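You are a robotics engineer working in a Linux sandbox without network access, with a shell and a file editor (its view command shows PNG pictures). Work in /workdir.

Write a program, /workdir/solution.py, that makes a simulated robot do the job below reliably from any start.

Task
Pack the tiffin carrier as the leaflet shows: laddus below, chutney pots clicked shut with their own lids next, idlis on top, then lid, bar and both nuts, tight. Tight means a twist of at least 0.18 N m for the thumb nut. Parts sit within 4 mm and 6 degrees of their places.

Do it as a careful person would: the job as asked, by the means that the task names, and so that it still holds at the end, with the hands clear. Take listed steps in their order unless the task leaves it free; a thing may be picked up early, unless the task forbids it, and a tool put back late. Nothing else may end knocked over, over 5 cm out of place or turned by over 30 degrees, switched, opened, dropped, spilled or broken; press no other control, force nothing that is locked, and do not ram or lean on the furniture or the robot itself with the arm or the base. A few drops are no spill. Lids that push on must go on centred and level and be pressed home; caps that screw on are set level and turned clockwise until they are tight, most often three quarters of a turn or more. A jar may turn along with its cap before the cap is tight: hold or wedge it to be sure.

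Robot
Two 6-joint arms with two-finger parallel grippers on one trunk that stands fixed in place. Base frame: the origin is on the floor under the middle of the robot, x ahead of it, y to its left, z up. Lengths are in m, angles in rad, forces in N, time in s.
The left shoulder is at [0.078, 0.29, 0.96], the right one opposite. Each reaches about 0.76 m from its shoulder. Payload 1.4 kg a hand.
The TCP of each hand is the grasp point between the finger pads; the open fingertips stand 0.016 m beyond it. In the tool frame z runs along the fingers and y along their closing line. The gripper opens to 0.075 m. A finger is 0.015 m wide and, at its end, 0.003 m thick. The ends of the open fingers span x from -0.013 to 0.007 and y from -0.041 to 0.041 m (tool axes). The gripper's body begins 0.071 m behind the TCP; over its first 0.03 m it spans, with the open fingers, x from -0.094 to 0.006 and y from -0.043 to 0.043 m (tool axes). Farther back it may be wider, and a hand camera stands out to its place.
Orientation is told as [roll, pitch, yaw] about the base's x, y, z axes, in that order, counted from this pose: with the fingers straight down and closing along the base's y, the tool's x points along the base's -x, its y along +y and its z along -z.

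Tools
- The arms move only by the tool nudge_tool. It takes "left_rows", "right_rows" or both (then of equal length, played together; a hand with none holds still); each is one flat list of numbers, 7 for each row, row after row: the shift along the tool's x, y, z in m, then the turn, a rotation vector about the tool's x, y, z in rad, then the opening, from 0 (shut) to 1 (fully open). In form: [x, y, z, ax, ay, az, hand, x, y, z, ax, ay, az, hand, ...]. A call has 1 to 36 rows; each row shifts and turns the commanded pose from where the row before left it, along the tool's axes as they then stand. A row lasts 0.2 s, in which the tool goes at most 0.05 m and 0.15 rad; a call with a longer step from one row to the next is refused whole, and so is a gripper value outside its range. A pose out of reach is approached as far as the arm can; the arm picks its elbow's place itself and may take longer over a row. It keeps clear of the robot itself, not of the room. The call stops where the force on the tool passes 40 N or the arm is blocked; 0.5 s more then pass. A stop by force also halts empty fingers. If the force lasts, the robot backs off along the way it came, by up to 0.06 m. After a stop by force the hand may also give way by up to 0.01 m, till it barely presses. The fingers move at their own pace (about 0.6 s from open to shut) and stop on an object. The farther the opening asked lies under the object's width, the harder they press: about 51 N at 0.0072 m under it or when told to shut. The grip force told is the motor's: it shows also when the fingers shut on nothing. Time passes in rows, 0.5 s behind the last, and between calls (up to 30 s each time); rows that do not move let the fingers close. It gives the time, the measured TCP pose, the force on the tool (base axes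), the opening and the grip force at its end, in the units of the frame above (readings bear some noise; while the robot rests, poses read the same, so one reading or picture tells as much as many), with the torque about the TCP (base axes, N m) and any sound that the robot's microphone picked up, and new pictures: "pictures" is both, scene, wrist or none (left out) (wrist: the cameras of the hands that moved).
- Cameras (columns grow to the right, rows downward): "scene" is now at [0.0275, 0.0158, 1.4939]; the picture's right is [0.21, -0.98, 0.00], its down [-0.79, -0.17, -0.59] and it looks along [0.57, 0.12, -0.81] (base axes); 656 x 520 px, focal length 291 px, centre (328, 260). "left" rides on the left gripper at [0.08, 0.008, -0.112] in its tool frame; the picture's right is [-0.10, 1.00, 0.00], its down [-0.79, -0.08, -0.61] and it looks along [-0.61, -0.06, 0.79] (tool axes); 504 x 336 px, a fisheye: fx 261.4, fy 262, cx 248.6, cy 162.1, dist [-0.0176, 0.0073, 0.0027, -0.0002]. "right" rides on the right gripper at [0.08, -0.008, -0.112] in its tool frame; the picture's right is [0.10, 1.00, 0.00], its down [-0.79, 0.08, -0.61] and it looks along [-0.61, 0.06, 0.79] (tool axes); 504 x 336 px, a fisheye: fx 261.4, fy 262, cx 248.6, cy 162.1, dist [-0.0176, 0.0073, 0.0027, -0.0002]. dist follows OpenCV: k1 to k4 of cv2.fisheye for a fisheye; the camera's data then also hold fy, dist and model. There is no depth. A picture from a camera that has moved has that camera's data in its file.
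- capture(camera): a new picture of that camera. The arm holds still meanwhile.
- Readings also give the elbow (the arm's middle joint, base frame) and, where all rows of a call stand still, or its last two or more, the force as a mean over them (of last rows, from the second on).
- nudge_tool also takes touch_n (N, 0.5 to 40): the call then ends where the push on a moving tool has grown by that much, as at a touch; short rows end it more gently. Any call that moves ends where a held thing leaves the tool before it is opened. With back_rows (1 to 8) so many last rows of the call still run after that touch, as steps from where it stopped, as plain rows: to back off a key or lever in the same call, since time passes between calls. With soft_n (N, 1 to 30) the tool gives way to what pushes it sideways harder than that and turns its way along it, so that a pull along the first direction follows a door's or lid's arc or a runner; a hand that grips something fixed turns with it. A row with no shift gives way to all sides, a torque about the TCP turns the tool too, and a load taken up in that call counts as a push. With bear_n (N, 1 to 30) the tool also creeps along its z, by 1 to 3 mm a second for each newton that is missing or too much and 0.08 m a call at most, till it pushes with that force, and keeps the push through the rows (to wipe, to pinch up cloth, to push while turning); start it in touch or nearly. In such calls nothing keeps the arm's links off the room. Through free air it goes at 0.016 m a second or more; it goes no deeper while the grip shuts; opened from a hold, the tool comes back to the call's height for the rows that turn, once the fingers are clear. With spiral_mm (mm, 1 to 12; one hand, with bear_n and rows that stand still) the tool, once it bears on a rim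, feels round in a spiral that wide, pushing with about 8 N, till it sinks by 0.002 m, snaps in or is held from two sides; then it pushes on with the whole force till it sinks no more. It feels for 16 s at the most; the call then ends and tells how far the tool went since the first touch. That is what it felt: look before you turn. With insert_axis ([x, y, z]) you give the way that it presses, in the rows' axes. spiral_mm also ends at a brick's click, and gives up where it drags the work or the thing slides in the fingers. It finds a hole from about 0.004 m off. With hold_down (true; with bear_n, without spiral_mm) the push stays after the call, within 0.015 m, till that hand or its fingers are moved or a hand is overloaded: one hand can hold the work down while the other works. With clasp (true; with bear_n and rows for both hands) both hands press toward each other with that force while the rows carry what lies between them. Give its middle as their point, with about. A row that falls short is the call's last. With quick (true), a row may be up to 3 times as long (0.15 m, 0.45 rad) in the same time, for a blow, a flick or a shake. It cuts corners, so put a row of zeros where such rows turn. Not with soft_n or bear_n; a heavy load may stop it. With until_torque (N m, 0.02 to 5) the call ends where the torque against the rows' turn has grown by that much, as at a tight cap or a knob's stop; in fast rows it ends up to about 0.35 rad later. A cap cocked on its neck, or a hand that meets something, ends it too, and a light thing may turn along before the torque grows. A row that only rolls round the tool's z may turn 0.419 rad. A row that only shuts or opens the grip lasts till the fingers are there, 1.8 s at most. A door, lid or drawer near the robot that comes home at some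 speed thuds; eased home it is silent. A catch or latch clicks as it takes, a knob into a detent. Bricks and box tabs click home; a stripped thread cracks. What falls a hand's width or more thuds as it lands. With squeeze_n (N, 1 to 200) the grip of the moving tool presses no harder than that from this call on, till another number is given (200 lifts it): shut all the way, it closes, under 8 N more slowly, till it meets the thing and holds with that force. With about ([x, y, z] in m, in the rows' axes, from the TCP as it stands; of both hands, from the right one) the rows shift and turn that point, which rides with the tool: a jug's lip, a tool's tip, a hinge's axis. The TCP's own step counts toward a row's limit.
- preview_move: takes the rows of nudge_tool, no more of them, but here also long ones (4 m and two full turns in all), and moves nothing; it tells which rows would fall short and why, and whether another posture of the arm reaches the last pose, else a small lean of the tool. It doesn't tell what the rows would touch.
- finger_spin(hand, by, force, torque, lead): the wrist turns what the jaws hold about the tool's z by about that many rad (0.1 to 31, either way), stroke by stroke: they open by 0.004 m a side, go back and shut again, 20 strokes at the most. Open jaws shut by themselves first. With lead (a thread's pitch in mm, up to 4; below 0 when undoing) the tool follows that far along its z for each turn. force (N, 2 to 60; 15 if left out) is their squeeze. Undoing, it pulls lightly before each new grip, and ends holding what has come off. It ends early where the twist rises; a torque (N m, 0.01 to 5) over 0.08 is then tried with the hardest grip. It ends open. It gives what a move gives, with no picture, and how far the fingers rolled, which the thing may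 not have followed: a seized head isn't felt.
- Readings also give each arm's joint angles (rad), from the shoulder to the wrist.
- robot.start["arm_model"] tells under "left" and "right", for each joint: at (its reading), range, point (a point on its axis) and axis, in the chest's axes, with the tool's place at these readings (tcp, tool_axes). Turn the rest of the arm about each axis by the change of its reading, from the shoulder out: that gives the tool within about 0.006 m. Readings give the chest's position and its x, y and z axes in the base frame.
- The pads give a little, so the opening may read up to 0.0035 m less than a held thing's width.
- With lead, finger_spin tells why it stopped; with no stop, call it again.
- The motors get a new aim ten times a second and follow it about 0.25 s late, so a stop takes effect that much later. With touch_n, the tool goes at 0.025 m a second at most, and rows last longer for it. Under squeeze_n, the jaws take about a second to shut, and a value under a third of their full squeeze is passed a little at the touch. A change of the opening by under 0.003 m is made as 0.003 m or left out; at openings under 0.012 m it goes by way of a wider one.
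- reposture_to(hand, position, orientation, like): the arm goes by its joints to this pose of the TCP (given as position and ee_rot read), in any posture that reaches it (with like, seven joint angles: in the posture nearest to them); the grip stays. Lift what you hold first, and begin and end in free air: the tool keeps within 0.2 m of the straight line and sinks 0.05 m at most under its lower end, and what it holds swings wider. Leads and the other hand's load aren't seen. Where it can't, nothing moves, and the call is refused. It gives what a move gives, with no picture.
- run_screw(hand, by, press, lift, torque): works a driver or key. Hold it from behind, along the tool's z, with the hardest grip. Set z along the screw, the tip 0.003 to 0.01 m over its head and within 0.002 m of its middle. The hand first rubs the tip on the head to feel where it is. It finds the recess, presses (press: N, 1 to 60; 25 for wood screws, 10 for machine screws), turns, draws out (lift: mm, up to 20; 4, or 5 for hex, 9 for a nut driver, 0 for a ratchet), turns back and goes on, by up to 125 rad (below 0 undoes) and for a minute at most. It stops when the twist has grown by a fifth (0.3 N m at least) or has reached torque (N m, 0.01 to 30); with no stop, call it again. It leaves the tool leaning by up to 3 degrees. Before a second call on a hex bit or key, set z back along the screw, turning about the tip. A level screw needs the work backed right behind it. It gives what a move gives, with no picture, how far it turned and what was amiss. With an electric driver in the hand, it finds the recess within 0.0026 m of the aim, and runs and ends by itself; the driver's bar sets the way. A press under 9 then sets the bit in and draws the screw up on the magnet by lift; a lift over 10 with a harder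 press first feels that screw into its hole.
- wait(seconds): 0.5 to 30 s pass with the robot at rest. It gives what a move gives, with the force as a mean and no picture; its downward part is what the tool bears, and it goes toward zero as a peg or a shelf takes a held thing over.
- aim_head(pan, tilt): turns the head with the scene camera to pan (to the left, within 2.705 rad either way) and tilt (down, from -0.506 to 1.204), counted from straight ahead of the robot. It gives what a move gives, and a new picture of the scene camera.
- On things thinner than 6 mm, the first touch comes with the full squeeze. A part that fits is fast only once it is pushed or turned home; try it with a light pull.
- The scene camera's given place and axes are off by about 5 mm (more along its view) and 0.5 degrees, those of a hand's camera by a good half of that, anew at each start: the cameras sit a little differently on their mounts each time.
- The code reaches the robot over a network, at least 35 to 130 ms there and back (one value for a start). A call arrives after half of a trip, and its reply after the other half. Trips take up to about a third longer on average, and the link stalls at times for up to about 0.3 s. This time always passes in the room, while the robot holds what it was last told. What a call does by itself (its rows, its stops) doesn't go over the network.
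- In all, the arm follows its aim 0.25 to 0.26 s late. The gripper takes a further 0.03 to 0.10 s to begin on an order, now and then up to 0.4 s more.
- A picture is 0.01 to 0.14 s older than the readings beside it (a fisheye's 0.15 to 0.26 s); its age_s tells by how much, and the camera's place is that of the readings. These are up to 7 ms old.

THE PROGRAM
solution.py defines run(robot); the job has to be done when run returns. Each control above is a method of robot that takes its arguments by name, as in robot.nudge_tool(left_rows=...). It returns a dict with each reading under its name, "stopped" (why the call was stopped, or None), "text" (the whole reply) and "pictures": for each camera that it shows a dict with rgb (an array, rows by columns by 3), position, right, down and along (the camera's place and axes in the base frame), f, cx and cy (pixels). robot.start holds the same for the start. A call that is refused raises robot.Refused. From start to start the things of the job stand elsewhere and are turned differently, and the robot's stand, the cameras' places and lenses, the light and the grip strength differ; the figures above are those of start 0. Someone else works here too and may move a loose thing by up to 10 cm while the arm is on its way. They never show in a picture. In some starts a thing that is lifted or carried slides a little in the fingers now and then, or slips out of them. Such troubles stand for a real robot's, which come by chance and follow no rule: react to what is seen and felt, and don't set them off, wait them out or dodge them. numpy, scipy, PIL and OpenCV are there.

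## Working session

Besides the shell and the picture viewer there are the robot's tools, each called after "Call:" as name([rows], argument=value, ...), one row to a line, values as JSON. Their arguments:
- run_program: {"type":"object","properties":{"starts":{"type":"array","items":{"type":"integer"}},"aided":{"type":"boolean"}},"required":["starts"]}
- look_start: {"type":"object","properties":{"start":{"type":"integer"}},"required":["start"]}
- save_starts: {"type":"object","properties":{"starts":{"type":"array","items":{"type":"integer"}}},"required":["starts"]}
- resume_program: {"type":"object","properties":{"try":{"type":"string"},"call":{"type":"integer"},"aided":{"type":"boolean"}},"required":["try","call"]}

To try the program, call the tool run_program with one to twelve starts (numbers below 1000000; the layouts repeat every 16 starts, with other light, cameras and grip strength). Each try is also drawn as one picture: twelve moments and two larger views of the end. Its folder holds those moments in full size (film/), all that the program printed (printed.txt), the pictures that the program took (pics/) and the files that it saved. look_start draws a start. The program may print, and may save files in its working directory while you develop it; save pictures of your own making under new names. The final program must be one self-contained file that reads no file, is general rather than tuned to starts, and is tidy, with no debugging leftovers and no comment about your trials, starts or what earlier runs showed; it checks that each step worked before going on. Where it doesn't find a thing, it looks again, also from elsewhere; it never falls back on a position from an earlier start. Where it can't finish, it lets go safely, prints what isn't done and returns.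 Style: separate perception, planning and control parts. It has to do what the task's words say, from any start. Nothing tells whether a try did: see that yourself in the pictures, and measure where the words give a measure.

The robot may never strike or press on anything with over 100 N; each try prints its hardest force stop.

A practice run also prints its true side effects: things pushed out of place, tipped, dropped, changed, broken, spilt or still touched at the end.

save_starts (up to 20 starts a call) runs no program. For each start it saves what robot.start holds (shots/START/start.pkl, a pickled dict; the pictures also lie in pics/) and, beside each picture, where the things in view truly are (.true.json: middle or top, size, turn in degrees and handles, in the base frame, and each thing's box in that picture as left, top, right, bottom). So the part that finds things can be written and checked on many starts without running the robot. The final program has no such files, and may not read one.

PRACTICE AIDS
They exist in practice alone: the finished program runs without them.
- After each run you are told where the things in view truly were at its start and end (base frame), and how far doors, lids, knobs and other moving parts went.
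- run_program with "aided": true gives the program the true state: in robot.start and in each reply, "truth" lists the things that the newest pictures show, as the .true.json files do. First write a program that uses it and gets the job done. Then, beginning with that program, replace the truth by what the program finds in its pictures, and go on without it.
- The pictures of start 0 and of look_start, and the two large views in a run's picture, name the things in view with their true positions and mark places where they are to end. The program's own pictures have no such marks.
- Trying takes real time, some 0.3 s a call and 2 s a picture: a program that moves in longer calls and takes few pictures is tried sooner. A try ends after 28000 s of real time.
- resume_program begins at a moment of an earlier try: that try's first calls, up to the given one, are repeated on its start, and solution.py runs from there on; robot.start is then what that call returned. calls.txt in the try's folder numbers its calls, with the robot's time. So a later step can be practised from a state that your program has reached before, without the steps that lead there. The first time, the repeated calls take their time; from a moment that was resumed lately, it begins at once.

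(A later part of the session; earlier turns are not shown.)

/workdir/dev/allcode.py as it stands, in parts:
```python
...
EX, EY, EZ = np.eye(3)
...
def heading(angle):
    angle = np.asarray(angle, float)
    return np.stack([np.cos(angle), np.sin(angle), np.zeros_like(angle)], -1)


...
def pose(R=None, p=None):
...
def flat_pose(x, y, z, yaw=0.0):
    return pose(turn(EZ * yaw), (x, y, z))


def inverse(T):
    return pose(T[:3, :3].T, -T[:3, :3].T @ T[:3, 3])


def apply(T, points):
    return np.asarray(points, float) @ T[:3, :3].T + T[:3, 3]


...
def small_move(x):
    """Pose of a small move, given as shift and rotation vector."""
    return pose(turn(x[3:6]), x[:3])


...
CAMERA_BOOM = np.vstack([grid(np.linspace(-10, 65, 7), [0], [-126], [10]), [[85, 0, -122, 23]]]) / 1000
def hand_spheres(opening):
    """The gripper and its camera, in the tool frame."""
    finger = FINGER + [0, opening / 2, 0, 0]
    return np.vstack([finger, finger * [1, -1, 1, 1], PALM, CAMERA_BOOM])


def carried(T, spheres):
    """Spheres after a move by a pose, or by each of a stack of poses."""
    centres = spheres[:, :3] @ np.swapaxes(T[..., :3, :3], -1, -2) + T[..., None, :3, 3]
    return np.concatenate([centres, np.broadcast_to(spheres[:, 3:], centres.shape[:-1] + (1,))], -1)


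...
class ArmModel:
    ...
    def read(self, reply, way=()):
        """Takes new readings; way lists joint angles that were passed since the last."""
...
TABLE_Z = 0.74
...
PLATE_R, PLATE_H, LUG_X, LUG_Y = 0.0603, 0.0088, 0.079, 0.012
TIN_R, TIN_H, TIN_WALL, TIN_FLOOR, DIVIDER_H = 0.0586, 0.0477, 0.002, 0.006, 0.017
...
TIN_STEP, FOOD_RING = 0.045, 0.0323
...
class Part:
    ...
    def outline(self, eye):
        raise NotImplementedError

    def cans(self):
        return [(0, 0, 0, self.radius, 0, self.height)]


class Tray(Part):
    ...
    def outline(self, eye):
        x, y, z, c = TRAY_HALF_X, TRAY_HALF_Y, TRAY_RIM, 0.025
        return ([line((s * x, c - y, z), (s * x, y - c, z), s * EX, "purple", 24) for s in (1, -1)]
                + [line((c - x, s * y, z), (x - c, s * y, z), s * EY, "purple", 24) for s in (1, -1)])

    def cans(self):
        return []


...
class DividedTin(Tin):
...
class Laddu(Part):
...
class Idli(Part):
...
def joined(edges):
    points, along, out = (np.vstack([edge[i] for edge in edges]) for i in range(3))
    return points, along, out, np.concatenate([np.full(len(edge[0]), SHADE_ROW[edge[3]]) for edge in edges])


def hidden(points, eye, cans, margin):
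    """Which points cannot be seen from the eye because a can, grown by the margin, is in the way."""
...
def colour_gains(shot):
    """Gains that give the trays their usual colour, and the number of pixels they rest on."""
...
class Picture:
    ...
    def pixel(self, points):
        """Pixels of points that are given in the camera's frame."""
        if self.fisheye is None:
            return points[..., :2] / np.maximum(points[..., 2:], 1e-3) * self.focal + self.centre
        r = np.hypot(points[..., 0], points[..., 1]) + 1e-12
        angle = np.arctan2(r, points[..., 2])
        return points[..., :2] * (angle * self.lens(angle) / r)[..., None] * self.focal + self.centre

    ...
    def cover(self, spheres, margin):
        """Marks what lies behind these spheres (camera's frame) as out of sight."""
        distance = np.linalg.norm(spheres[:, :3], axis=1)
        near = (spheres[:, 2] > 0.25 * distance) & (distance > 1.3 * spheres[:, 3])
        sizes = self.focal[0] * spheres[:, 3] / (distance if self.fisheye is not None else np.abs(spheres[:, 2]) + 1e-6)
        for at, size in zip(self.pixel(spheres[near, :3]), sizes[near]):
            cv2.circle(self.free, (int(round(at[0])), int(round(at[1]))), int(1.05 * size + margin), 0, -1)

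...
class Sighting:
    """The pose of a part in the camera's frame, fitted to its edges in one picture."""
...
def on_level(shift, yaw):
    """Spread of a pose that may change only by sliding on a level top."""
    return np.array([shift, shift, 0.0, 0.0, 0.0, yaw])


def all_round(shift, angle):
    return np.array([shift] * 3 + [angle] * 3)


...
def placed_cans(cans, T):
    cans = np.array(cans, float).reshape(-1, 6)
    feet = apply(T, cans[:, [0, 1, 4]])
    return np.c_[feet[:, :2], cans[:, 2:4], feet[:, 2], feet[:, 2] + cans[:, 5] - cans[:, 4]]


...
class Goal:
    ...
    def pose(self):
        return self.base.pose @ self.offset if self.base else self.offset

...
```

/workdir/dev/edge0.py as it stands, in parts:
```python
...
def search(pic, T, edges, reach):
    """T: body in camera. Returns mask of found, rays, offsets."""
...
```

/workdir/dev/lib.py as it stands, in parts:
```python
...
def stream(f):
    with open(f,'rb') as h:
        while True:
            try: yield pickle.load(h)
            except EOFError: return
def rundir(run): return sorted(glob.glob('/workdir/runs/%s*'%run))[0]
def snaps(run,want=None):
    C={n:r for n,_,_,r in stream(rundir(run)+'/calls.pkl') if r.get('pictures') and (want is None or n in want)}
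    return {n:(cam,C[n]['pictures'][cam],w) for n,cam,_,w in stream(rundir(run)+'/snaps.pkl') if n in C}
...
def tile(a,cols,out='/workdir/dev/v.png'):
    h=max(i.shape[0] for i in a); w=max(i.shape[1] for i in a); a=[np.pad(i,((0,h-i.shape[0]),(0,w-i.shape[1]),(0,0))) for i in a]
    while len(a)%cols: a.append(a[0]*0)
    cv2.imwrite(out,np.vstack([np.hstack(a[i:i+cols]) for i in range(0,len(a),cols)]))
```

View /workdir/dev/v.png

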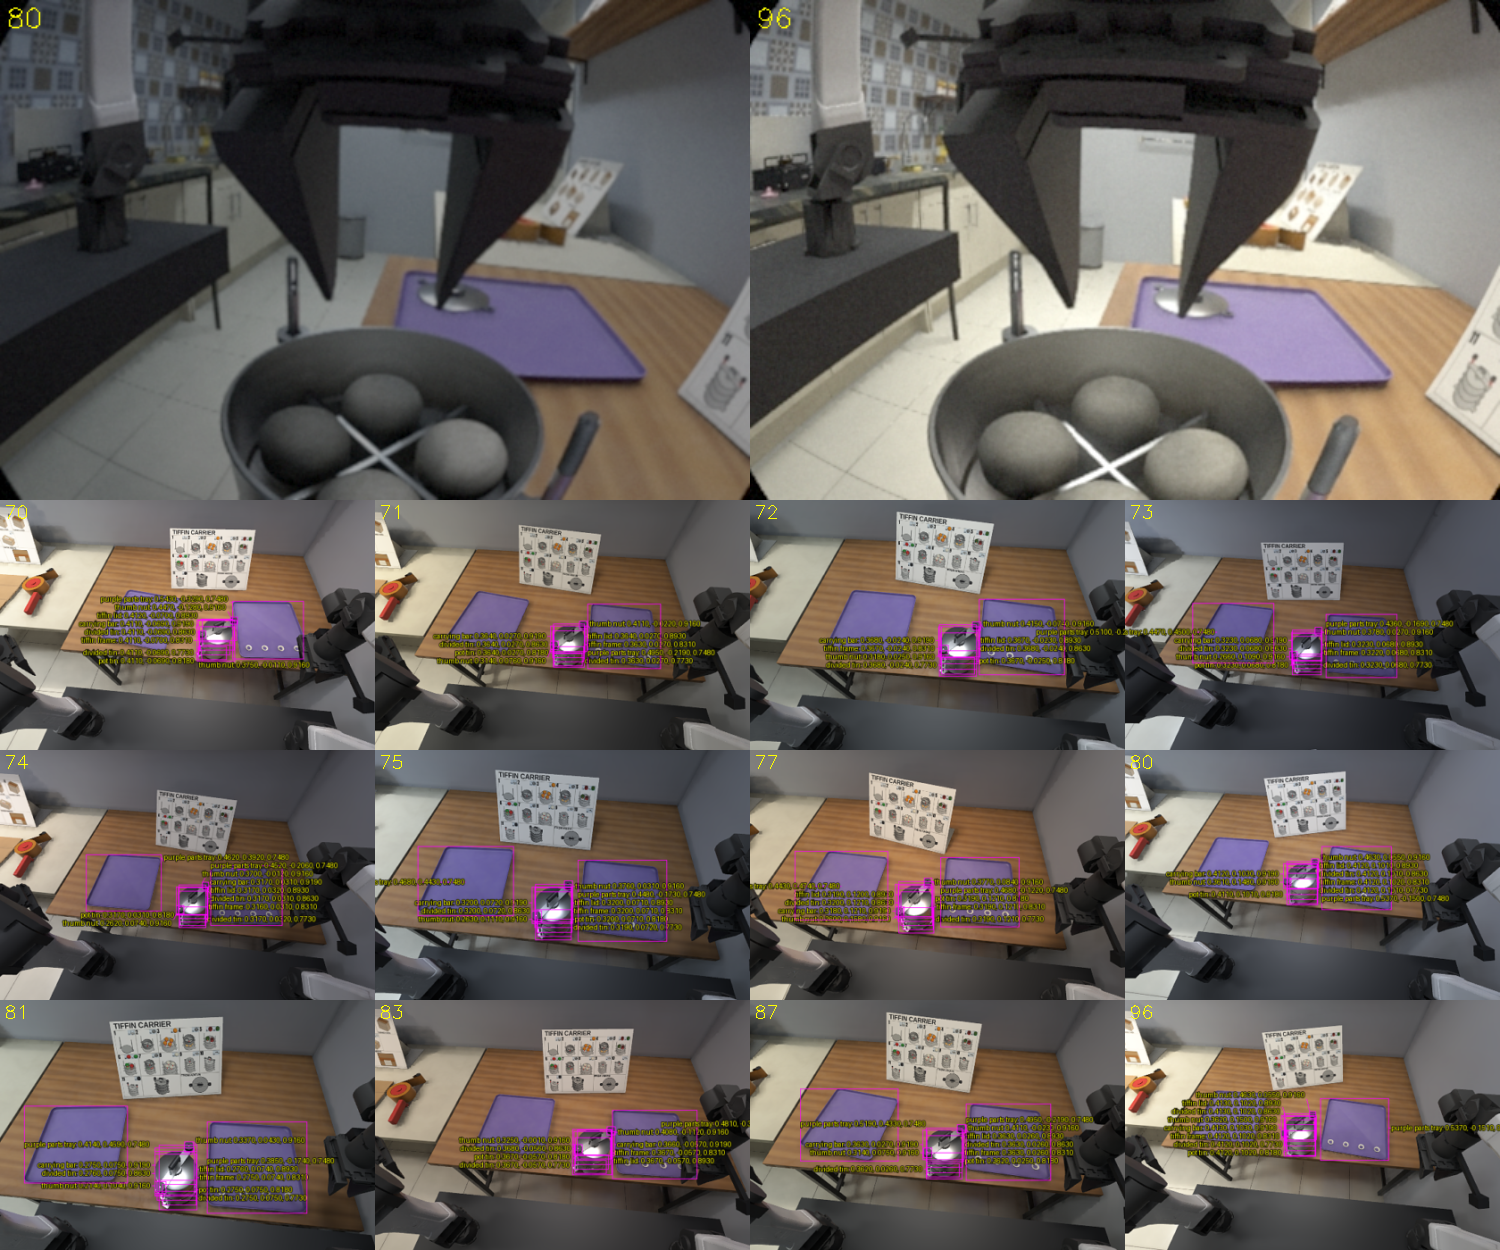

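```bash
cd /workdir && export OMP_NUM_THREADS=1 OPENBLAS_NUM_THREADS=1 && cat dev/idli.py | head -50; cat dev/harness.py | head -80; cat build.sh; sed -n 222,262p src/c_parts.py; ls runs | sed 's/_start.*//' | uniq -c | tail -8
```

```text
exec(open('/workdir/dev/lib.py').read())
import glob
def ck(run, tag):
    for f in sorted(glob.glob('/workdir/runs/%s/ck_*.pkl' % run)):
        n, clock, t, job = pickle.load(open(f, 'rb'))
        if t == tag: return job
for run in sys.argv[2:]:
    tag = int(sys.argv[1]); job = ck(run, tag); pl = job.planner; tin = job.stack[-1]; kind = Idli if tag == 15 else Laddu
    job.world.arms['left'].q = job.world.arms['left'].solve(hand_pose(PARKED['left']))
    things = job.to_do(kind); part = things[0].part; holds = part.holds(); turns = part.turns()
    print(run)
    for place in FOOD_RING * heading((np.arange(4) + 0.5) * np.pi / 2):
        for drop in (0.002, 0.005):
            goal = Goal(tin, pose(p=place + EZ * (TIN_FLOOR + drop)), TIN_H + 0.004, 0.5 * drop)
            e = pl.goal_ease('right', part, goal, holds, things); i, j = np.unravel_index(e.argmax(), e.shape)
            T = goal.pose @ turns[i] @ holds[j]; sp = carried(T[None], hand_spheres(part.width + part.release)); c = hand_coordinates(T)
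            tc = placed_cans(tin.part.cans(), tin.pose)
            parts = dict(wall=tc[:1], div=placed_cans(tin.part.fittings(), tin.pose), rods=placed_cans(job.frame.part.fittings(), job.frame.pose))
            out = bearing(goal.pose[:3, 3] - tin.pose[:3, 3])
            print('  out %4.0f drop %.0f ease %.1f' % (np.degrees(out), drop * 1e3, e.max() * 1e3), 'rpy', np.round(c[3:], 2), 'yaw-out %4.0f' % np.degrees(wrap(c[5] - out)), {k: round(float(distance_to_cans(sp, v)[0]) * 1e3, 1) for k, v in parts.items()}, 'slack %.2f' % job.world.arms['right'].slack(T))
"""Dev only: logs calls, snapshots the world at each picture, checkpoints the job for resume_program."""
import pickle, time, glob, os, traceback, builtins
import allcode
from allcode import *
np.set_printoptions(precision=1, suppress=True, linewidth=220)
STD = ('clock', 'left_', 'right_', 'chest', 'head pan', 'stops so', 'left joints allow', 'right joints allow', 'taken')
class Proxy:
    def __init__(s, robot): s._r = robot; s.start = robot.start; s.Refused = robot.Refused; s.n = 0; s.clock = robot.start['clock']; s.log = open('calls.pkl', 'wb'); s.truth = {}; s.seen = []; s.job = None
    def __reduce__(s): return (str, ('robot',))
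    def __getattr__(s, name):
        def call(**kw):
            r = getattr(s._r, name)(**kw); s.n += 1; s.clock = r.get('clock', s.clock)
            if r.get('truth'): s.truth = s.seen = r['truth']
            ex = [l for l in r['text'].split('\n') if not l.startswith(STD)]
            if ex or r.get('stopped'): say('   >>', name, r.get('stopped'), ex)
            pickle.dump((s.n, name, kw, r), s.log); s.log.flush()
            return r
        return call
R = None; VERBOSE = dict(move=True, look=True)
def say(*a): print('[%d]' % R.n, *a, file=LOG, flush=True)
def tell(*a): say(*a); print('[%d]' % R.n, *a)
def mm(v): return np.round(np.asarray(v) * 1e3, 1)
def instrument():
    snaps = open('snaps.pkl', 'wb'); moves = open('moves.pkl', 'wb')
    develop, observe = World.develop, World.observe
    def develop2(w, cam, shot):
        pickle.dump((R.n, cam, None, w), snaps); snaps.flush(); return develop(w, cam, shot)
    def observe2(w, p, tries=1):
        c0 = w.camera(p); before = {t: t.pose for t in w.things}; observe(w, p, tries); d = move_of(inverse(c0) @ w.camera(p))
        def one(t):
            g = gap(before[t], t.pose)
            return '%s%s%.0f%s' % (t.part.name[:3] + ('C' if isinstance(t.part, Cap) else ''), {'seen': ':', 'missed': '!'}[t.sight], t.share * 100, '(%.1f,%.1f)' % (g[0] * 1e3, np.degrees(g[1])) if g[0] > .0007 or t.holder else '')
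        if VERBOSE['look']: say('look', p.camera[0], 'cam %.1fmm %.2fdeg' % (np.linalg.norm(d[:3]) * 1e3, np.degrees(np.linalg.norm(d[3:]))), ' '.join(one(t) for t in w.things if t.sight != 'unseen'))
    World.develop, World.observe = develop2, observe2
    fj, pulse, settle = Hand.follow_joints, Hand.pulse, Hand.settle
    def fj2(h, way, free=True):
        q0, st = h.arm.q, h.friction.state.copy(); fj(h, way, free); k = h.arm.kin; e = h.arm.q - way[-1]; T = k.tool(way[-1]); A = k.tool(h.arm.q)
        pickle.dump((R.n, 'follow', h.name, way, h.arm.q, st, h.friction.state.copy(), str(h.held)), moves); moves.flush()
        if VERBOSE['move']: say('  move', h.name[0], len(way), mm(h.at[:3, 3]).round(), 'err', mm(A[:3, 3] - T[:3, 3]), '%.1fdeg' % np.degrees(gap(A, T)[1]), 'dq', mm(e).round(), 'bend %.2f' % (h.arm.q[2] + k.zero[2] + np.pi / 2), 'F', h.reply[h.name + '_ft_force'], 'w', mm(h.width))
    def pulse2(h, step):
        q0, st = h.arm.q, h.friction.stick.copy(); pulse(h, step)
        pickle.dump((R.n, 'pulse', h.name, q0, step, h.arm.q, st, h.friction.state.copy(), str(h.held)), moves); moves.flush()
        if VERBOSE['move']: say('     pulse', mm(step), 'got', mm(h.arm.q - q0))
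    def settle2(h, goal, tol, point=np.zeros(3), tries=12):
        n = R.n; e0 = tol.error(h.at, goal, point) * tol.limits; ok = settle(h, goal, tol, point, tries)
        say('  settle', ok, R.n - n, 'pulses', mm(e0), '->', mm(tol.error(h.at, goal, point) * tol.limits)); return ok
    allcode.print = lambda *a: (say if str(a[0]).startswith('twist') else tell)(*a)
    spin = Hand.spin
    def spin2(h, angle, point, push=0.0, **kw):
        T0 = h.at
        try: spin(h, angle, point, push, **kw)
        finally: say('  spin %.2f of %.2f' % (hand_coordinates(h.at)[5] - hand_coordinates(T0)[5], angle), 'err', mm(apply(h.at, point) - apply(T0, point)), 'twist %.2f' % h.twist(point), 'w', mm(h.width), ['%.1f' % ((t.pose[2, 3] - .74) * 1e3) for t in h.world.all(Nut) if t.packed])
    Hand.spin = spin2
    press = Hand.press
    def press2(h, force, point):
        a = apply(h.at, point); r = press(h, force, point); say('  press', force, h.clicked, 'moved', mm(apply(h.at, point) - a), h.reply[h.name + '_ft_force']); return r
    Hand.press = press2
    leave, approve, locate, dip = Handler.leave, Handler.approve, Handler.locate, Handler.dip_through
    def dip2(j, hand, goal, height, *a):
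        dip(j, hand, goal, height, *a); d = (j.world.where(hand.held) - j.goal.above(height))[:3, 3]; y = hand_coordinates(hand.at)[5]
        say('  DIP', hand.held, mm([d @ heading(y), d @ heading(y + np.pi / 2), d[2]]), 'frame', j.frame.sight, '%.2f' % j.frame.share)
    Handler.dip_through = dip2
    def leave2(j, hand, goal, *a):
        say('  LEAVE', hand.held, mm(move_of(inverse(goal.pose) @ j.world.where(hand.held)))); leave(j, hand, goal, *a)
    def approve2(j, thing, goal):
        say('  APPROVE', thing, mm(move_of(inverse(goal.pose) @ thing.pose)), '%.2f' % thing.share); approve(j, thing, goal)
    def locate2(j, hand, thing):
        say('  LOCATE', thing); locate(j, hand, thing)
    Handler.leave, Handler.approve, Handler.locate = leave2, approve2, locate2
    Hand.follow_joints, Hand.pulse, Hand.settle = fj2, pulse2, settle2
def checkpoint(job, tag):
    pickle.dump((R.n, R.clock, tag, job), open('ck_%04d.pkl' % R.n, 'wb')); say('CHECKPOINT', str(tag)[:30])
def restore(robot):
    for f in sorted(glob.glob('/workdir/runs/*/ck_*.pkl'), reverse=True):
        try: n, clock, tag, job = pickle.load(open(f, 'rb'))
        except Exception: continue
        if abs(clock - robot.start['clock']) < 0.25 and all(np.abs(a.q - np.array(robot.start[h + '_joint angles'])[JOINT_SLOTS]).max() < 0.004 for h, a in job.world.arms.items()):
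            job.robot = robot
            for h in job.hands.values(): h.robot = robot; h.__dict__.setdefault('rounding', np.eye(4))
            robot.n = n; print('restored', f, tag); return job, tag
#!/bin/sh
# dev build: ./build.sh dev NAME  (NAME = function in dev/trial.py) ; final: ./build.sh
cd /workdir
cat src/[a-z]_*.py > dev/allcode.py
if [ "$1" = dev ]; then
printf 'import sys; sys.path.insert(0, "/workdir/dev")\nimport harness\ndef run(robot): harness.main(robot, "%s")\n' "$2" > solution.py
else cp dev/allcode.py solution.py; fi
python3 -m pyflakes dev/allcode.py 2>/dev/null || python3 -m py_compile dev/allcode.py


class Laddu(Part):
    name, radius, height, face, colour = "laddu", LADDU_R, 2 * LADDU_R, LADDU_R, "orange"
    width, squeeze, leeway, drops = 2 * LADDU_R, SOFT_SQUEEZE, 0.006, (0.001, 0.004)
    hemmed, plays = True, (0.0022, 0.0028, 0.004, 0.007)

    def holds(self):
        return upright_pinches(LADDU_R, 0.003, rolls=(-0.1, 0.0, 0.1))

    def outline(self, eye):
        return [rounded(eye, LADDU_R, 2 * LADDU_R, "orange", 32)]

    def cans(self):
        return [(0, 0, 0, LADDU_R * r, 0, LADDU_R * (1 + h)) for r, h in ((1, 0.4), (0.85, 0.75), (0.55, 1))]


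class Idli(Part):
    name, radius, height, face, colour = "idli", IDLI_R, IDLI_H, IDLI_H / 2, "white"
    width, squeeze, drops = 2 * IDLI_R, SOFT_SQUEEZE, (0.005, 0.008)
    hemmed, plays = True, (0.007,)

    def holds(self):
        return upright_pinches(IDLI_H / 2, 0.003, rolls=(-0.14, 0.0, 0.14))

    def outline(self, eye):
        return [rounded(eye, IDLI_R, IDLI_H, "pale", 30, 2.3)]

    def cans(self):
        return [(0, 0, 0, IDLI_R, 0, 0.7 * IDLI_H), (0, 0, 0, 0.75 * IDLI_R, 0, IDLI_H)]


class Pot(Part):
    radius, height, face = POT_R, POT_H, POT_H / 2
    width, squeeze, spare = 2 * POT_R, LIGHT_SQUEEZE, 0.012

    def __init__(self, colour):
        self.name, self.colour = colour + " pot", colour

    def holds(self):
        return upright_pinches(POT_H - 0.008, 0.005)
     12 031
     12 032
      1 033
      1 034
      1 035
     12 036
     12 037
     12 038
```

```bash
cd /workdir && sed -n 1,250p src/d_picture.py | grep -n "class \|def " ; sed -n '/^class Picture/,/def pixel/p' src/d_picture.py; sed -n '/^class Sighting/,$p' src/d_picture.py; cat runs/038_start87/pics/346_right.json | head -c 900; grep -n "def hand_spheres" -A18 src/*.py; sed -n '/^def colour_gains/,/^class/p' src/d_picture.py; grep -n "def mount" -A6 src/b_arm.py
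```

```text
17:def joined(edges):
22:def hidden(points, eye, cans, margin):
30:    def crossing(radius):
42:def colour_gains(shot):
52:class Picture:
53:    def __init__(self, camera, shot, gains):
71:    def lens(self, angle):
75:    def pixel(self, points):
83:    def ray(self, pixels):
92:    def cover(self, spheres, margin):
100:    def index(self, pixels):
103:    def is_free(self, pixels):
106:    def has_colour(self, pixels, colour):
117:    def line_strength(self, points, across):
123:    def shade_at(self, pixels, rows):
129:    def project_edges(self, points, along, out):
137:    def falls(self, scan, tangent, rows):
143:    def best_peaks(fall, least, steps, weights):
150:    def seek_edges(self, at, tangent, normal, rows, reach, lenient=True):
167:def rough_tray_pose(picture, guess, doubt):
185:class Sighting:
188:    def __init__(self, picture, part, guess, doubt, shown, lenient=True):
236:    def first_reach(points, scale, doubt):
241:    def information(J, miss, weight, normals):
class Picture:
    def __init__(self, camera, shot, gains):
        self.camera = camera
        self.stated = camera_pose(shot)
        self.focal = np.array([shot["f"], shot.get("fy", shot["f"])], float)
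        self.centre = np.array([shot["cx"], shot["cy"]], float)
        self.fisheye = shot.get("dist")
        self.rgb = cv2.GaussianBlur(np.asarray(shot["rgb"], np.float32)[..., :3], (0, 0), 0.7) * np.float32(gains)
        chroma = np.linalg.norm(self.rgb - self.rgb.mean(2, keepdims=True), axis=2)
        level = (self.rgb / np.float32(gains)).mean(2)
        # by so many pixels bright things swell
        glare = 0.45 * np.log(level + 20) + 0.4 * np.clip((level - 230) / 20, 0, 1)
        self.shades = np.vstack([self.rgb @ np.float32(v) for v in SHADES.values()] + [-chroma] * 3 + [glare])
        self.free = np.zeros(self.rgb.shape[:2], np.uint8)
        self.free[3:-3, 3:-3] = 1
        if self.fisheye is not None:
            v, u = np.indices(self.free.shape)
            self.free[np.hypot(u - self.centre[0], v - self.centre[1]) > self.focal[0]] = 0

    def lens(self, angle):
        square, k = np.minimum(angle ** 2, 2.5), self.fisheye
        return 1 + square * (k[0] + square * (k[1] + square * (k[2] + square * k[3])))

    def pixel(self, points):
class Sighting:
    """The pose of a part in the camera's frame, fitted to its edges in one picture."""

    def __init__(self, picture, part, guess, doubt, shown, lenient=True):
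        self.pose, self.support, self.share = guess, 0, 0.0
        self.expected = self.marks = 0      # points in view, and those of them that tell how it is turned
        reach = None
        while reach != 2.0:
            R = self.pose[:3, :3]
            points, along, out, rows = (a[shown] for a in joined(part.outline(inverse(self.pose)[:3, 3])))
            seen = apply(self.pose, points)
            at, tangent, normal = picture.project_edges(seen, along @ R.T, out @ R.T)
            scale = picture.focal[0] / np.linalg.norm(seen, axis=1)
            if reach is None:
                reach = self.first_reach(points, scale, doubt)
            else:
                reach = max(0.6 * reach, 2.0)
            free = picture.is_free(at)
            offset = picture.seek_edges(at, tangent, normal, rows, reach, lenient)
            found = free & ~np.isnan(offset)
            self.expected = int(free.sum())
            if found.sum() < 6:
                return
            edge = at[found] + offset[found, None] * normal[found]
            planes = unit(np.cross(picture.ray(edge), along[found] @ R.T))
            planes *= (np.sign((planes * (out[found] @ R.T)).sum(1)) * scale[found])[:, None]
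            spacing = np.median(np.linalg.norm(np.diff(at, axis=0), axis=1))
            for width in (reach / 2, reach / 3, max(reach / 5, 0.6)):
                miss = (planes * apply(self.pose, points[found])).sum(1)
                local = planes @ self.pose[:3, :3]
                J = np.c_[local, np.cross(points[found], local)]
                noise = max(width * 0.8, PIXEL_NOISE)
                weight = min(spacing / 3, 1.0) / (1 + (miss / (2 * width)) ** 2) ** 2 / noise ** 2
                H, slope = self.information(J, miss, weight, normal[found])
                moved = move_of(inverse(guess) @ self.pose)
                step = doubt @ np.linalg.solve(np.eye(6) + H @ doubt, H @ moved - slope) - moved
                self.pose = guess @ small_move(moved + step)
        values, axes = np.linalg.eigh(H)
        sure = values > 1e-9 * values[-1]
        self.rows = (axes[:, sure] * np.sqrt(values[sure])).T
        self.rest = -(axes[:, sure] / np.sqrt(values[sure])).T @ (slope + H @ step)
        miss = miss + J @ step
        agreeing = np.abs(miss - np.clip(np.median(miss), -0.6, 0.6)) < 0.8
        self.support = int(agreeing.sum())
        self.share = self.support / self.expected
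        telling = np.flatnonzero(shown) >= part.plain
        self.marks, matched = int((telling & free).sum()), int(agreeing[telling[found]].sum())
        if self.marks >= FEWEST_POINTS and matched < 0.28 * self.marks:
            self.share = matched / self.marks

    @staticmethod
    def first_reach(points, scale, doubt):
        spread = [np.trace(G @ doubt @ G.T) for G in (np.c_[np.eye(3), -skew(p)] for p in points[::7])]
        return float(np.clip(2.0 * np.sqrt(max(spread)) * np.median(scale), 3.5, 40.0))

    @staticmethod
    def information(J, miss, weight, normals):
        """Normal equations, less what a common bias of the edges or of the shape could explain."""
        bias = np.c_[0.25 * np.ones(len(J)), 0.12 * normals, J * np.r_[[0.00012] * 3, [0.002] * 3]]
        A = np.c_[J, miss]
        weighted = bias * weight[:, None]
        cross = A.T @ weighted
        M = A.T @ (A * weight[:, None]) - cross @ np.linalg.solve(np.eye(9) + bias.T @ weighted, cross.T)
        return M[:6, :6], M[:6, 6]


{"position": [0.2536, -0.0292, 0.9363], "right": [-0.6163, 0.7831, 0.084], "down": [0.5595, 0.3603, 0.7464], "along": [0.5542, 0.5069, -0.6601], "f": 261.4, "cx": 248.6, "cy": 162.1, "fy": 262.0, "dist": [-0.0176, 0.0073, 0.0027, -0.0002], "model": "fisheye", "age_s": 0.201}src/b_arm.py:41:def hand_spheres(opening):
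src/b_arm.py-42-    """The gripper and its camera, in the tool frame."""
src/b_arm.py-43-    finger = FINGER + [0, opening / 2, 0, 0]
src/b_arm.py-44-    return np.vstack([finger, finger * [1, -1, 1, 1], PALM, CAMERA_BOOM])
src/b_arm.py-45-
src/b_arm.py-46-
src/b_arm.py-47-def carried(T, spheres):
src/b_arm.py-48-    """Spheres after a move by a pose, or by each of a stack of poses."""
src/b_arm.py-49-    centres = spheres[:, :3] @ np.swapaxes(T[..., :3, :3], -1, -2) + T[..., None, :3, 3]
src/b_arm.py-50-    return np.concatenate([centres, np.broadcast_to(spheres[:, 3:], centres.shape[:-1] + (1,))], -1)
src/b_arm.py-51-
src/b_arm.py-52-
src/b_arm.py-53-class Kinematics:
src/b_arm.py-54-    """Closed-form kinematics of a yaw-pitch-pitch-pitch-yaw-roll arm; works on stacks."""
src/b_arm.py-55-
src/b_arm.py-56-    def __init__(self, start, hand):
src/b_arm.py-57-        model = start["arm_model"][hand]
src/b_arm.py-58-        chest = np.array(start["chest position"], float)
src/b_arm.py-59-        points = np.array(model["point"])[JOINT_SLOTS] + chest
def colour_gains(shot):
    """Gains that give the trays their usual colour, and the number of pixels they rest on."""
    rgb = cv2.GaussianBlur(np.asarray(shot["rgb"], np.float32)[..., :3], (0, 0), 1.5)
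    r, g, b = np.moveaxis(np.log(rgb + 6), 2, 0)
    purple = (r + b - 2 * g > 0.3) & (b > r) & (g > 3.5)
    if purple.sum() < 500:
        return np.ones(3), 0
    return TRAY_RGB / np.median(rgb[purple], 0), int(purple.sum())


class Picture:
179:    def mount(self):
180-        return self.stated_mount @ small_move(self.errors[self.MOUNT])
181-
182-    def camera(self):
183-        return self.tool() @ self.mount()
184-
185-    def solve(self, T, side=0.0):
```

```bash
cd /workdir && export OMP_NUM_THREADS=1 OPENBLAS_NUM_THREADS=1 && cat > dev/measure.py <<'E'
# food offsets from the pictures of unaided tries
exec(open('/workdir/dev/lib.py').read())
import re, json
END={70:(.411,-.069,-58),71:(.363,.027,-45),72:(.368,-.024,-46),73:(.323,.068,-36),74:(.317,.032,-39),75:(.32,.071,-35),77:(.319,.121,-32),80:(.412,.101,-43),81:(.275,.075,-26),83:(.367,-.057,-53),87:(.362,.026,-45),96:(.412,.102,-43)}
w0=next(stream(rundir('036_start32')+'/snaps.pkl'))[3]; MOUNT=w0.arms['right'].stated_mount
def load(f):
    s=json.load(open(f[:-3]+'json')); s['rgb']=cv2.imread(f)[...,::-1]; return s
def measure(f,gains,T,part):
    pic=Picture('right',load(f),gains); cam=pic.stated
    pic.cover(carried(inverse(MOUNT),hand_spheres(part.width+part.release+part.leeway*.5)[:-len(CAMERA_BOOM)]),4)
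    tin=DividedTin(); dice=np.random.default_rng(0)
    places=FOOD_RING*heading((np.arange(4)+.5)*np.pi/2)+EZ*TIN_FLOOR
    food=[placed_cans(part.cans(),pose(p=p)) for p in places]
    def shown(p,Tc,own,cans):
        eye=inverse(Tc)[:3,3]; pts=joined(p.outline(apply(inverse(own),eye)))[0]; P=apply(own,pts)
        ok=~hidden(P+.0015*EZ,eye,np.vstack(cans),.001)
        if p.period: ok&=~hidden(pts,eye,np.array(p.cans()),-.0007)
        return ok
    def fit(guess,sp):
        return Sighting(pic,tin,guess,np.diag(sp**2),shown(tin,guess,np.eye(4),food))
    best=None
    for i in range(70):
        g=small_move(dice.normal(size=6)*all_round(.003,.035))@inverse(cam)@T
        s=fit(g,all_round(.004,.04))
        if best is None or s.support>best.support: best=s
    best=fit(best.pose,all_round(.002,.02)); out=[]
    for i,p in enumerate(places):
        own=pose(p=p); sh=shown(part,best.pose,own,[np.array(tin.cans(),float)]+food[:i]+food[i+1:])
        S=[Sighting(pic,part,best.pose@own@pose(p=np.r_[dice.normal(size=2)*.002*(k>0),0]),np.diag(on_level(.003,0)**2),sh) for k in range(5)] if sh.sum()>8 else []
        s=max(S,key=lambda s:s.support,default=None)
        out.append((T[:2,:2]@(inverse(best.pose@own)@s.pose)[:2,3]*1e3,s.share,s.support) if s and s.support>=9 and s.share>.55 else None)
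    return best.share,out
for d in sorted(glob.glob('/workdir/runs/038*'))[int(sys.argv[1])::2]:
    st=int(d.split('start')[-1]); x,y,a=END[st]
    P=sorted((int(m[1]),m[2],f) for f in glob.glob(d+'/pics/*.png') for m in [re.search(r'(\d+)_(\w+)\.png',f)] if m[2]!='scene' and int(m[1])>0)
    runs=[]
    for p in P:
        if runs and runs[-1][0][1]==p[1]: runs[-1].append(p)
        else: runs.append([p])
    G=[colour_gains(load(p[2])) for p in [p for p in P if p[1]=='right'][:8]]; gains=sum(g*n for g,n in G)/sum(n for g,n in G)
    R=[r for r,nx in zip(runs,runs[1:]) if r[0][1]=='right' and len(r)>=20]; R=R[1:4] if R[0][0][0]<30 else R[:3]
    for r,part,k in ((R[0],Laddu(),0),(R[2],Idli(),2)):
        sh,out=measure(r[-1][2],gains,flat_pose(x,y,TABLE_Z+PLATE_H+k*TIN_STEP,np.radians(a)),part)
        print(st,part.name,r[-1][0],'tin %.2f'%sh,' '.join('%.1f(%.1f,%.1f|%d)'%(np.hypot(*o[0]),*o[0],o[2]) if o else '-' for o in out),flush=True)
E
(timeout 170 python3 dev/measure.py 0 > /tmp/m0.txt 2>&1 & timeout 170 python3 dev/measure.py 1 > /tmp/m1.txt 2>&1; wait); cat /tmp/m0.txt /tmp/m1.txt | sort -k2,2 -k1,1n
```

```text
70 idli 581 tin 0.85 2.9(0.9,-2.8|27) 0.6(0.5,0.4|17) 1.9(-1.2,-1.5|20) 1.8(0.5,-1.7|19)
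71 idli 545 tin 0.83 2.9(2.8,-0.8|25) 0.4(0.4,-0.2|19) 0.5(-0.0,-0.5|21) 1.5(1.4,-0.4|15)
72 idli 550 tin 0.86 2.2(0.2,-2.2|21) 0.1(0.0,-0.1|19) 6.9(6.8,-1.2|14) 0.7(-0.1,-0.7|19)
73 idli 539 tin 0.86 1.0(0.7,-0.6|29) 1.8(1.4,-1.1|21) 1.8(0.4,-1.8|23) 1.7(1.2,-1.2|20)
74 idli 565 tin 0.81 2.6(2.5,0.7|23) 0.8(0.8,0.0|19) 0.7(0.4,0.5|17) 2.1(2.0,0.1|19)
75 idli 616 tin 0.77 1.8(1.7,-0.5|22) 1.0(-0.2,1.0|22) 2.3(-0.9,2.1|15) 4.7(-1.7,4.4|17)
77 idli 601 tin 0.83 3.6(3.3,1.4|25) 0.8(0.3,0.8|17) 2.1(1.9,-0.9|20) 2.4(2.2,-0.8|16)
80 idli 582 tin 0.92 3.2(1.2,3.0|23) 2.0(-1.8,0.9|25) 1.4(0.7,1.2|22) 2.4(-1.3,2.1|11)
81 idli 579 tin 0.79 0.3(0.3,-0.1|22) 2.4(-0.9,2.2|16) 0.5(0.5,-0.0|25) 0.6(0.4,-0.5|17)
83 idli 601 tin 0.86 3.1(2.8,-1.3|25) 1.1(0.4,-1.0|21) 1.5(1.4,0.5|22) 0.5(0.5,-0.1|20)
87 idli 656 tin 0.80 1.6(1.4,-0.8|25) 0.2(0.1,0.2|14) 0.7(0.5,-0.5|23) 3.2(2.5,-2.1|20)
96 idli 712 tin 0.89 2.8(-0.3,2.8|23) 3.1(-1.9,2.4|24) 1.6(0.9,1.3|22) -
70 laddu 279 tin 0.82 0.9(-0.4,0.8|16) 1.8(1.6,0.8|26) 1.4(0.9,-1.0|20) 3.0(2.8,1.2|27)
71 laddu 251 tin 0.82 0.9(-0.7,-0.7|17) 1.0(1.0,0.2|25) 1.2(1.0,-0.7|20) 2.1(2.1,-0.4|27)
72 laddu 270 tin 0.80 1.2(-1.2,-0.2|23) - 1.1(0.3,1.0|25) 1.4(-0.1,1.4|25)
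73 laddu 256 tin 0.77 1.9(-1.8,-0.2|18) 1.1(1.0,0.4|26) 1.0(0.4,0.9|23) 2.0(2.0,0.2|26)
74 laddu 271 tin 0.78 2.4(0.1,-2.4|13) 1.4(0.5,1.3|28) 1.2(1.1,0.3|21) 3.0(2.1,2.1|23)
75 laddu 323 tin 0.80 - 0.2(0.1,0.1|29) 0.7(0.7,0.1|23) 1.3(1.3,-0.1|24)
77 laddu 287 tin 0.75 2.0(-2.0,-0.1|21) 1.7(-1.7,0.1|14) 1.6(0.3,1.6|25) 1.0(-0.7,0.6|24)
80 laddu 254 tin 0.86 2.1(2.1,-0.1|18) 1.7(1.2,-1.3|12) 3.1(1.2,2.8|20) 1.9(0.1,1.9|19)
81 laddu 282 tin 0.87 1.4(1.0,-0.9|16) 1.6(1.4,-0.9|25) 2.5(2.2,1.2|21) 1.8(1.7,0.4|26)
83 laddu 305 tin 0.79 0.1(0.1,-0.1|21) 0.6(0.3,0.5|14) 2.0(1.0,1.7|25) 2.5(-0.9,2.3|24)
87 laddu 346 tin 0.83 2.8(-0.4,-2.8|14) 1.3(1.1,0.7|28) 2.3(1.7,-1.5|23) 2.5(2.4,0.8|24)
96 laddu 353 tin 0.73 0.3(0.2,0.2|19) 1.6(-0.7,-1.4|18) 0.6(-0.3,0.4|24) 1.9(-0.8,1.8|17)
```

```bash
cd /workdir && export OMP_NUM_THREADS=1 OPENBLAS_NUM_THREADS=1 && python3 - <<'E'
src=open('/workdir/dev/measure.py').read()
src=src.replace("    return best.share,out","""    sc=5; raw=cv2.resize((255*(np.clip(pic.rgb[...,::-1],0,255)/255.)**.75).astype(np.uint8),None,fx=sc,fy=sc,interpolation=cv2.INTER_CUBIC); im=raw.copy()
    for i,p in enumerate(places):
        for off,col in ((np.zeros(2),(0,255,0)),)+(((T[:2,:2].T@out[i][0]/1e3,(0,0,255)),) if out[i] and np.hypot(*out[i][0])>4 else ()):
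            Tc=best.pose@pose(p=p+np.r_[off,0]); at=pic.pixel(apply(Tc,joined(part.outline(inverse(Tc)[:3,3]))[0]))
            for a in at: cv2.circle(im,tuple(np.round((a+.5)*sc-.5).astype(int)),2,col,-1)
    c=(pic.pixel(apply(best.pose,np.array([[0,0,.015]])))[0]*sc).astype(int)
    IMS.extend(cv2.rotate(cv2.getRectSubPix(x,(720,560),tuple(map(float,c))),cv2.ROTATE_180) for x in (raw,im))
    return best.share,out""")
src=src.replace("sorted(glob.glob('/workdir/runs/038*'))[int(sys.argv[1])::2]","['/workdir/runs/038_start72','/workdir/runs/038_start75']").replace("((R[0],Laddu(),0),(R[2],Idli(),2))","((R[2],Idli(),2),)")
IMS=[]; exec(src); tile(IMS,2)
E
```

```text
72 idli 550 tin 0.86 2.2(0.2,-2.2|21) 0.1(0.0,-0.1|19) 6.9(6.8,-1.2|14) 0.7(-0.1,-0.7|19)
75 idli 616 tin 0.77 1.8(1.7,-0.5|22) 1.0(-0.2,1.0|22) 2.3(-0.9,2.1|15) 4.7(-1.7,4.4|17)
```

View /workdir/dev/v.png

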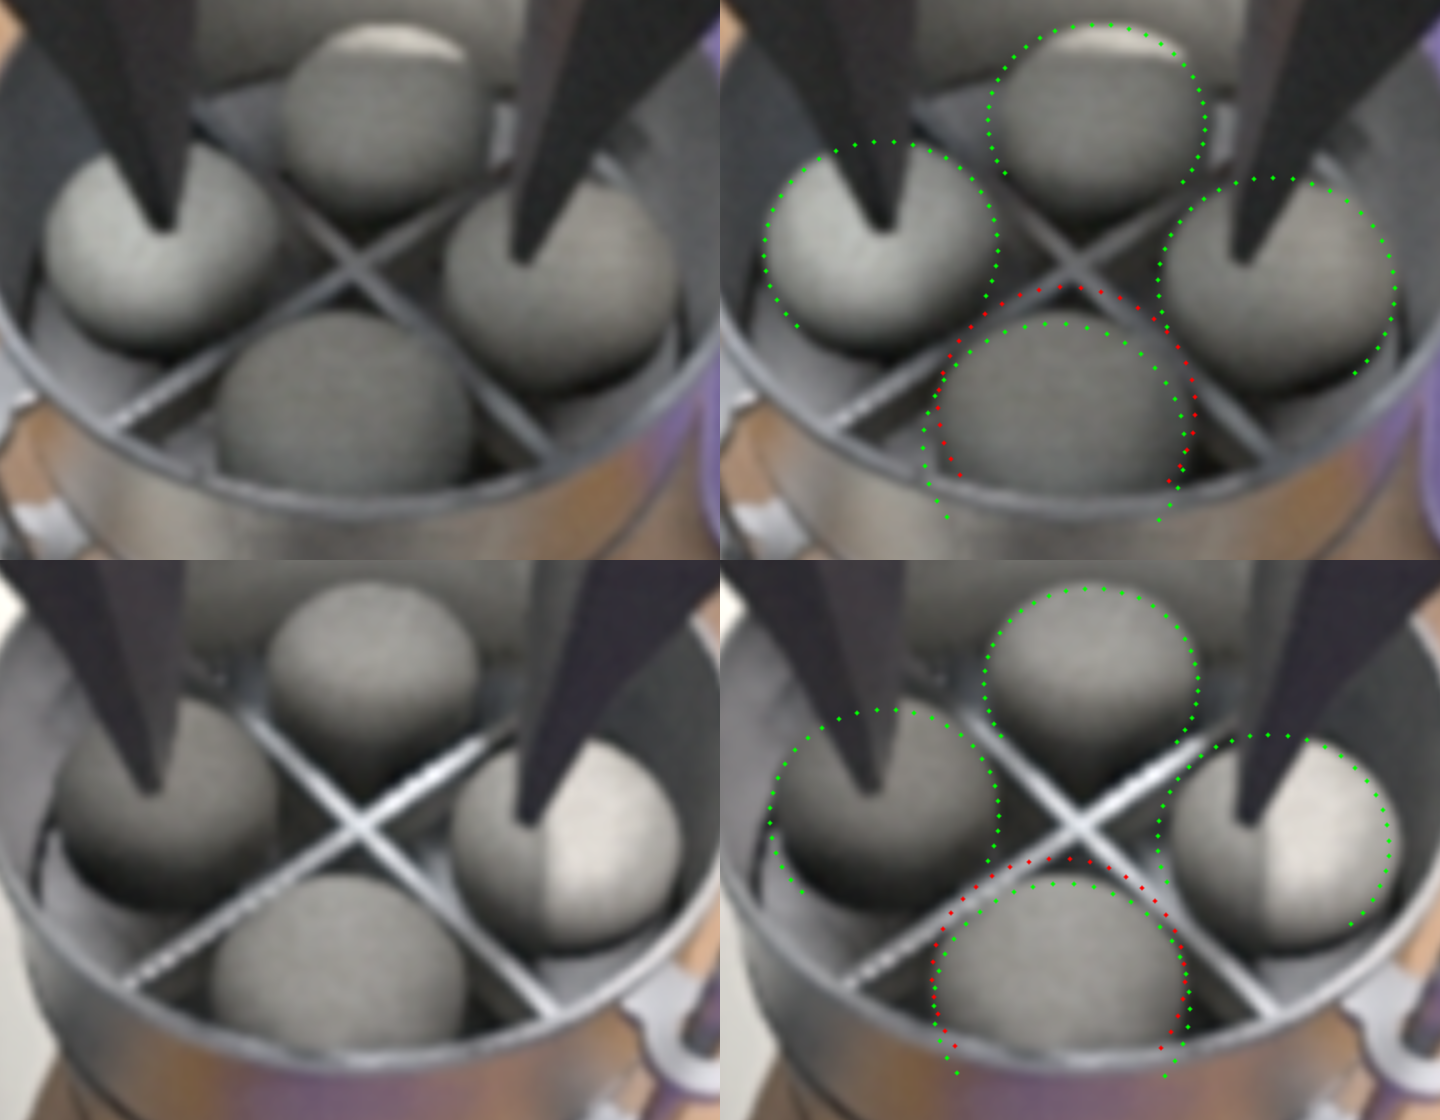

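```bash
cd /workdir && cmp solution.py dev/sol_v3.py && sed -n '/^def steps/,/^def /p' dev/trial.py; sed -n '/^def main/,$p' dev/harness.py; df -h /workdir | tail -1; ./build.sh dev steps && cmp dev/allcode.py dev/sol_v3.py && cat solution.py
```

```text
def steps(job, tag, upto=99):
    try:
        for i, (name, step, *args) in enumerate(job.steps()):
            if i > (-1 if tag is None else tag) and i <= upto:
                say('STEP', i, name); job.persist(step, *args); checkpoint(job, i); say('TRUE', true_stack(job))
        if upto == 99: print('ALL DONE')
    except Setback: print('GAVE UP at', name)
    if upto == 99: job.withdraw(); job.overview()
    print(true_stack(job))
def collide(job, tag):
def main(robot, name):
    global R, LOG
    LOG = open('log.txt', 'w'); pickle.dump(robot.start, open('start.pkl', 'wb'))
    R = Proxy(robot); instrument(); t = time.time()
    import trial
    try:
        job, tag = restore(R) if robot.start['clock'] > 0 else (Packer(R), None)
        getattr(trial, name)(job, tag)
    except Exception: traceback.print_exc(file=LOG); LOG.flush(); print(traceback.format_exc()[-500:])
    print('calls', R.n, 'clock', R.clock, 'real %.0f' % (time.time() - t), 'cpu %.0f' % time.process_time())
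/dev/vda        252G   30G   52G  37% /
import sys; sys.path.insert(0, "/workdir/dev")
import harness
def run(robot): harness.main(robot, "steps")
```

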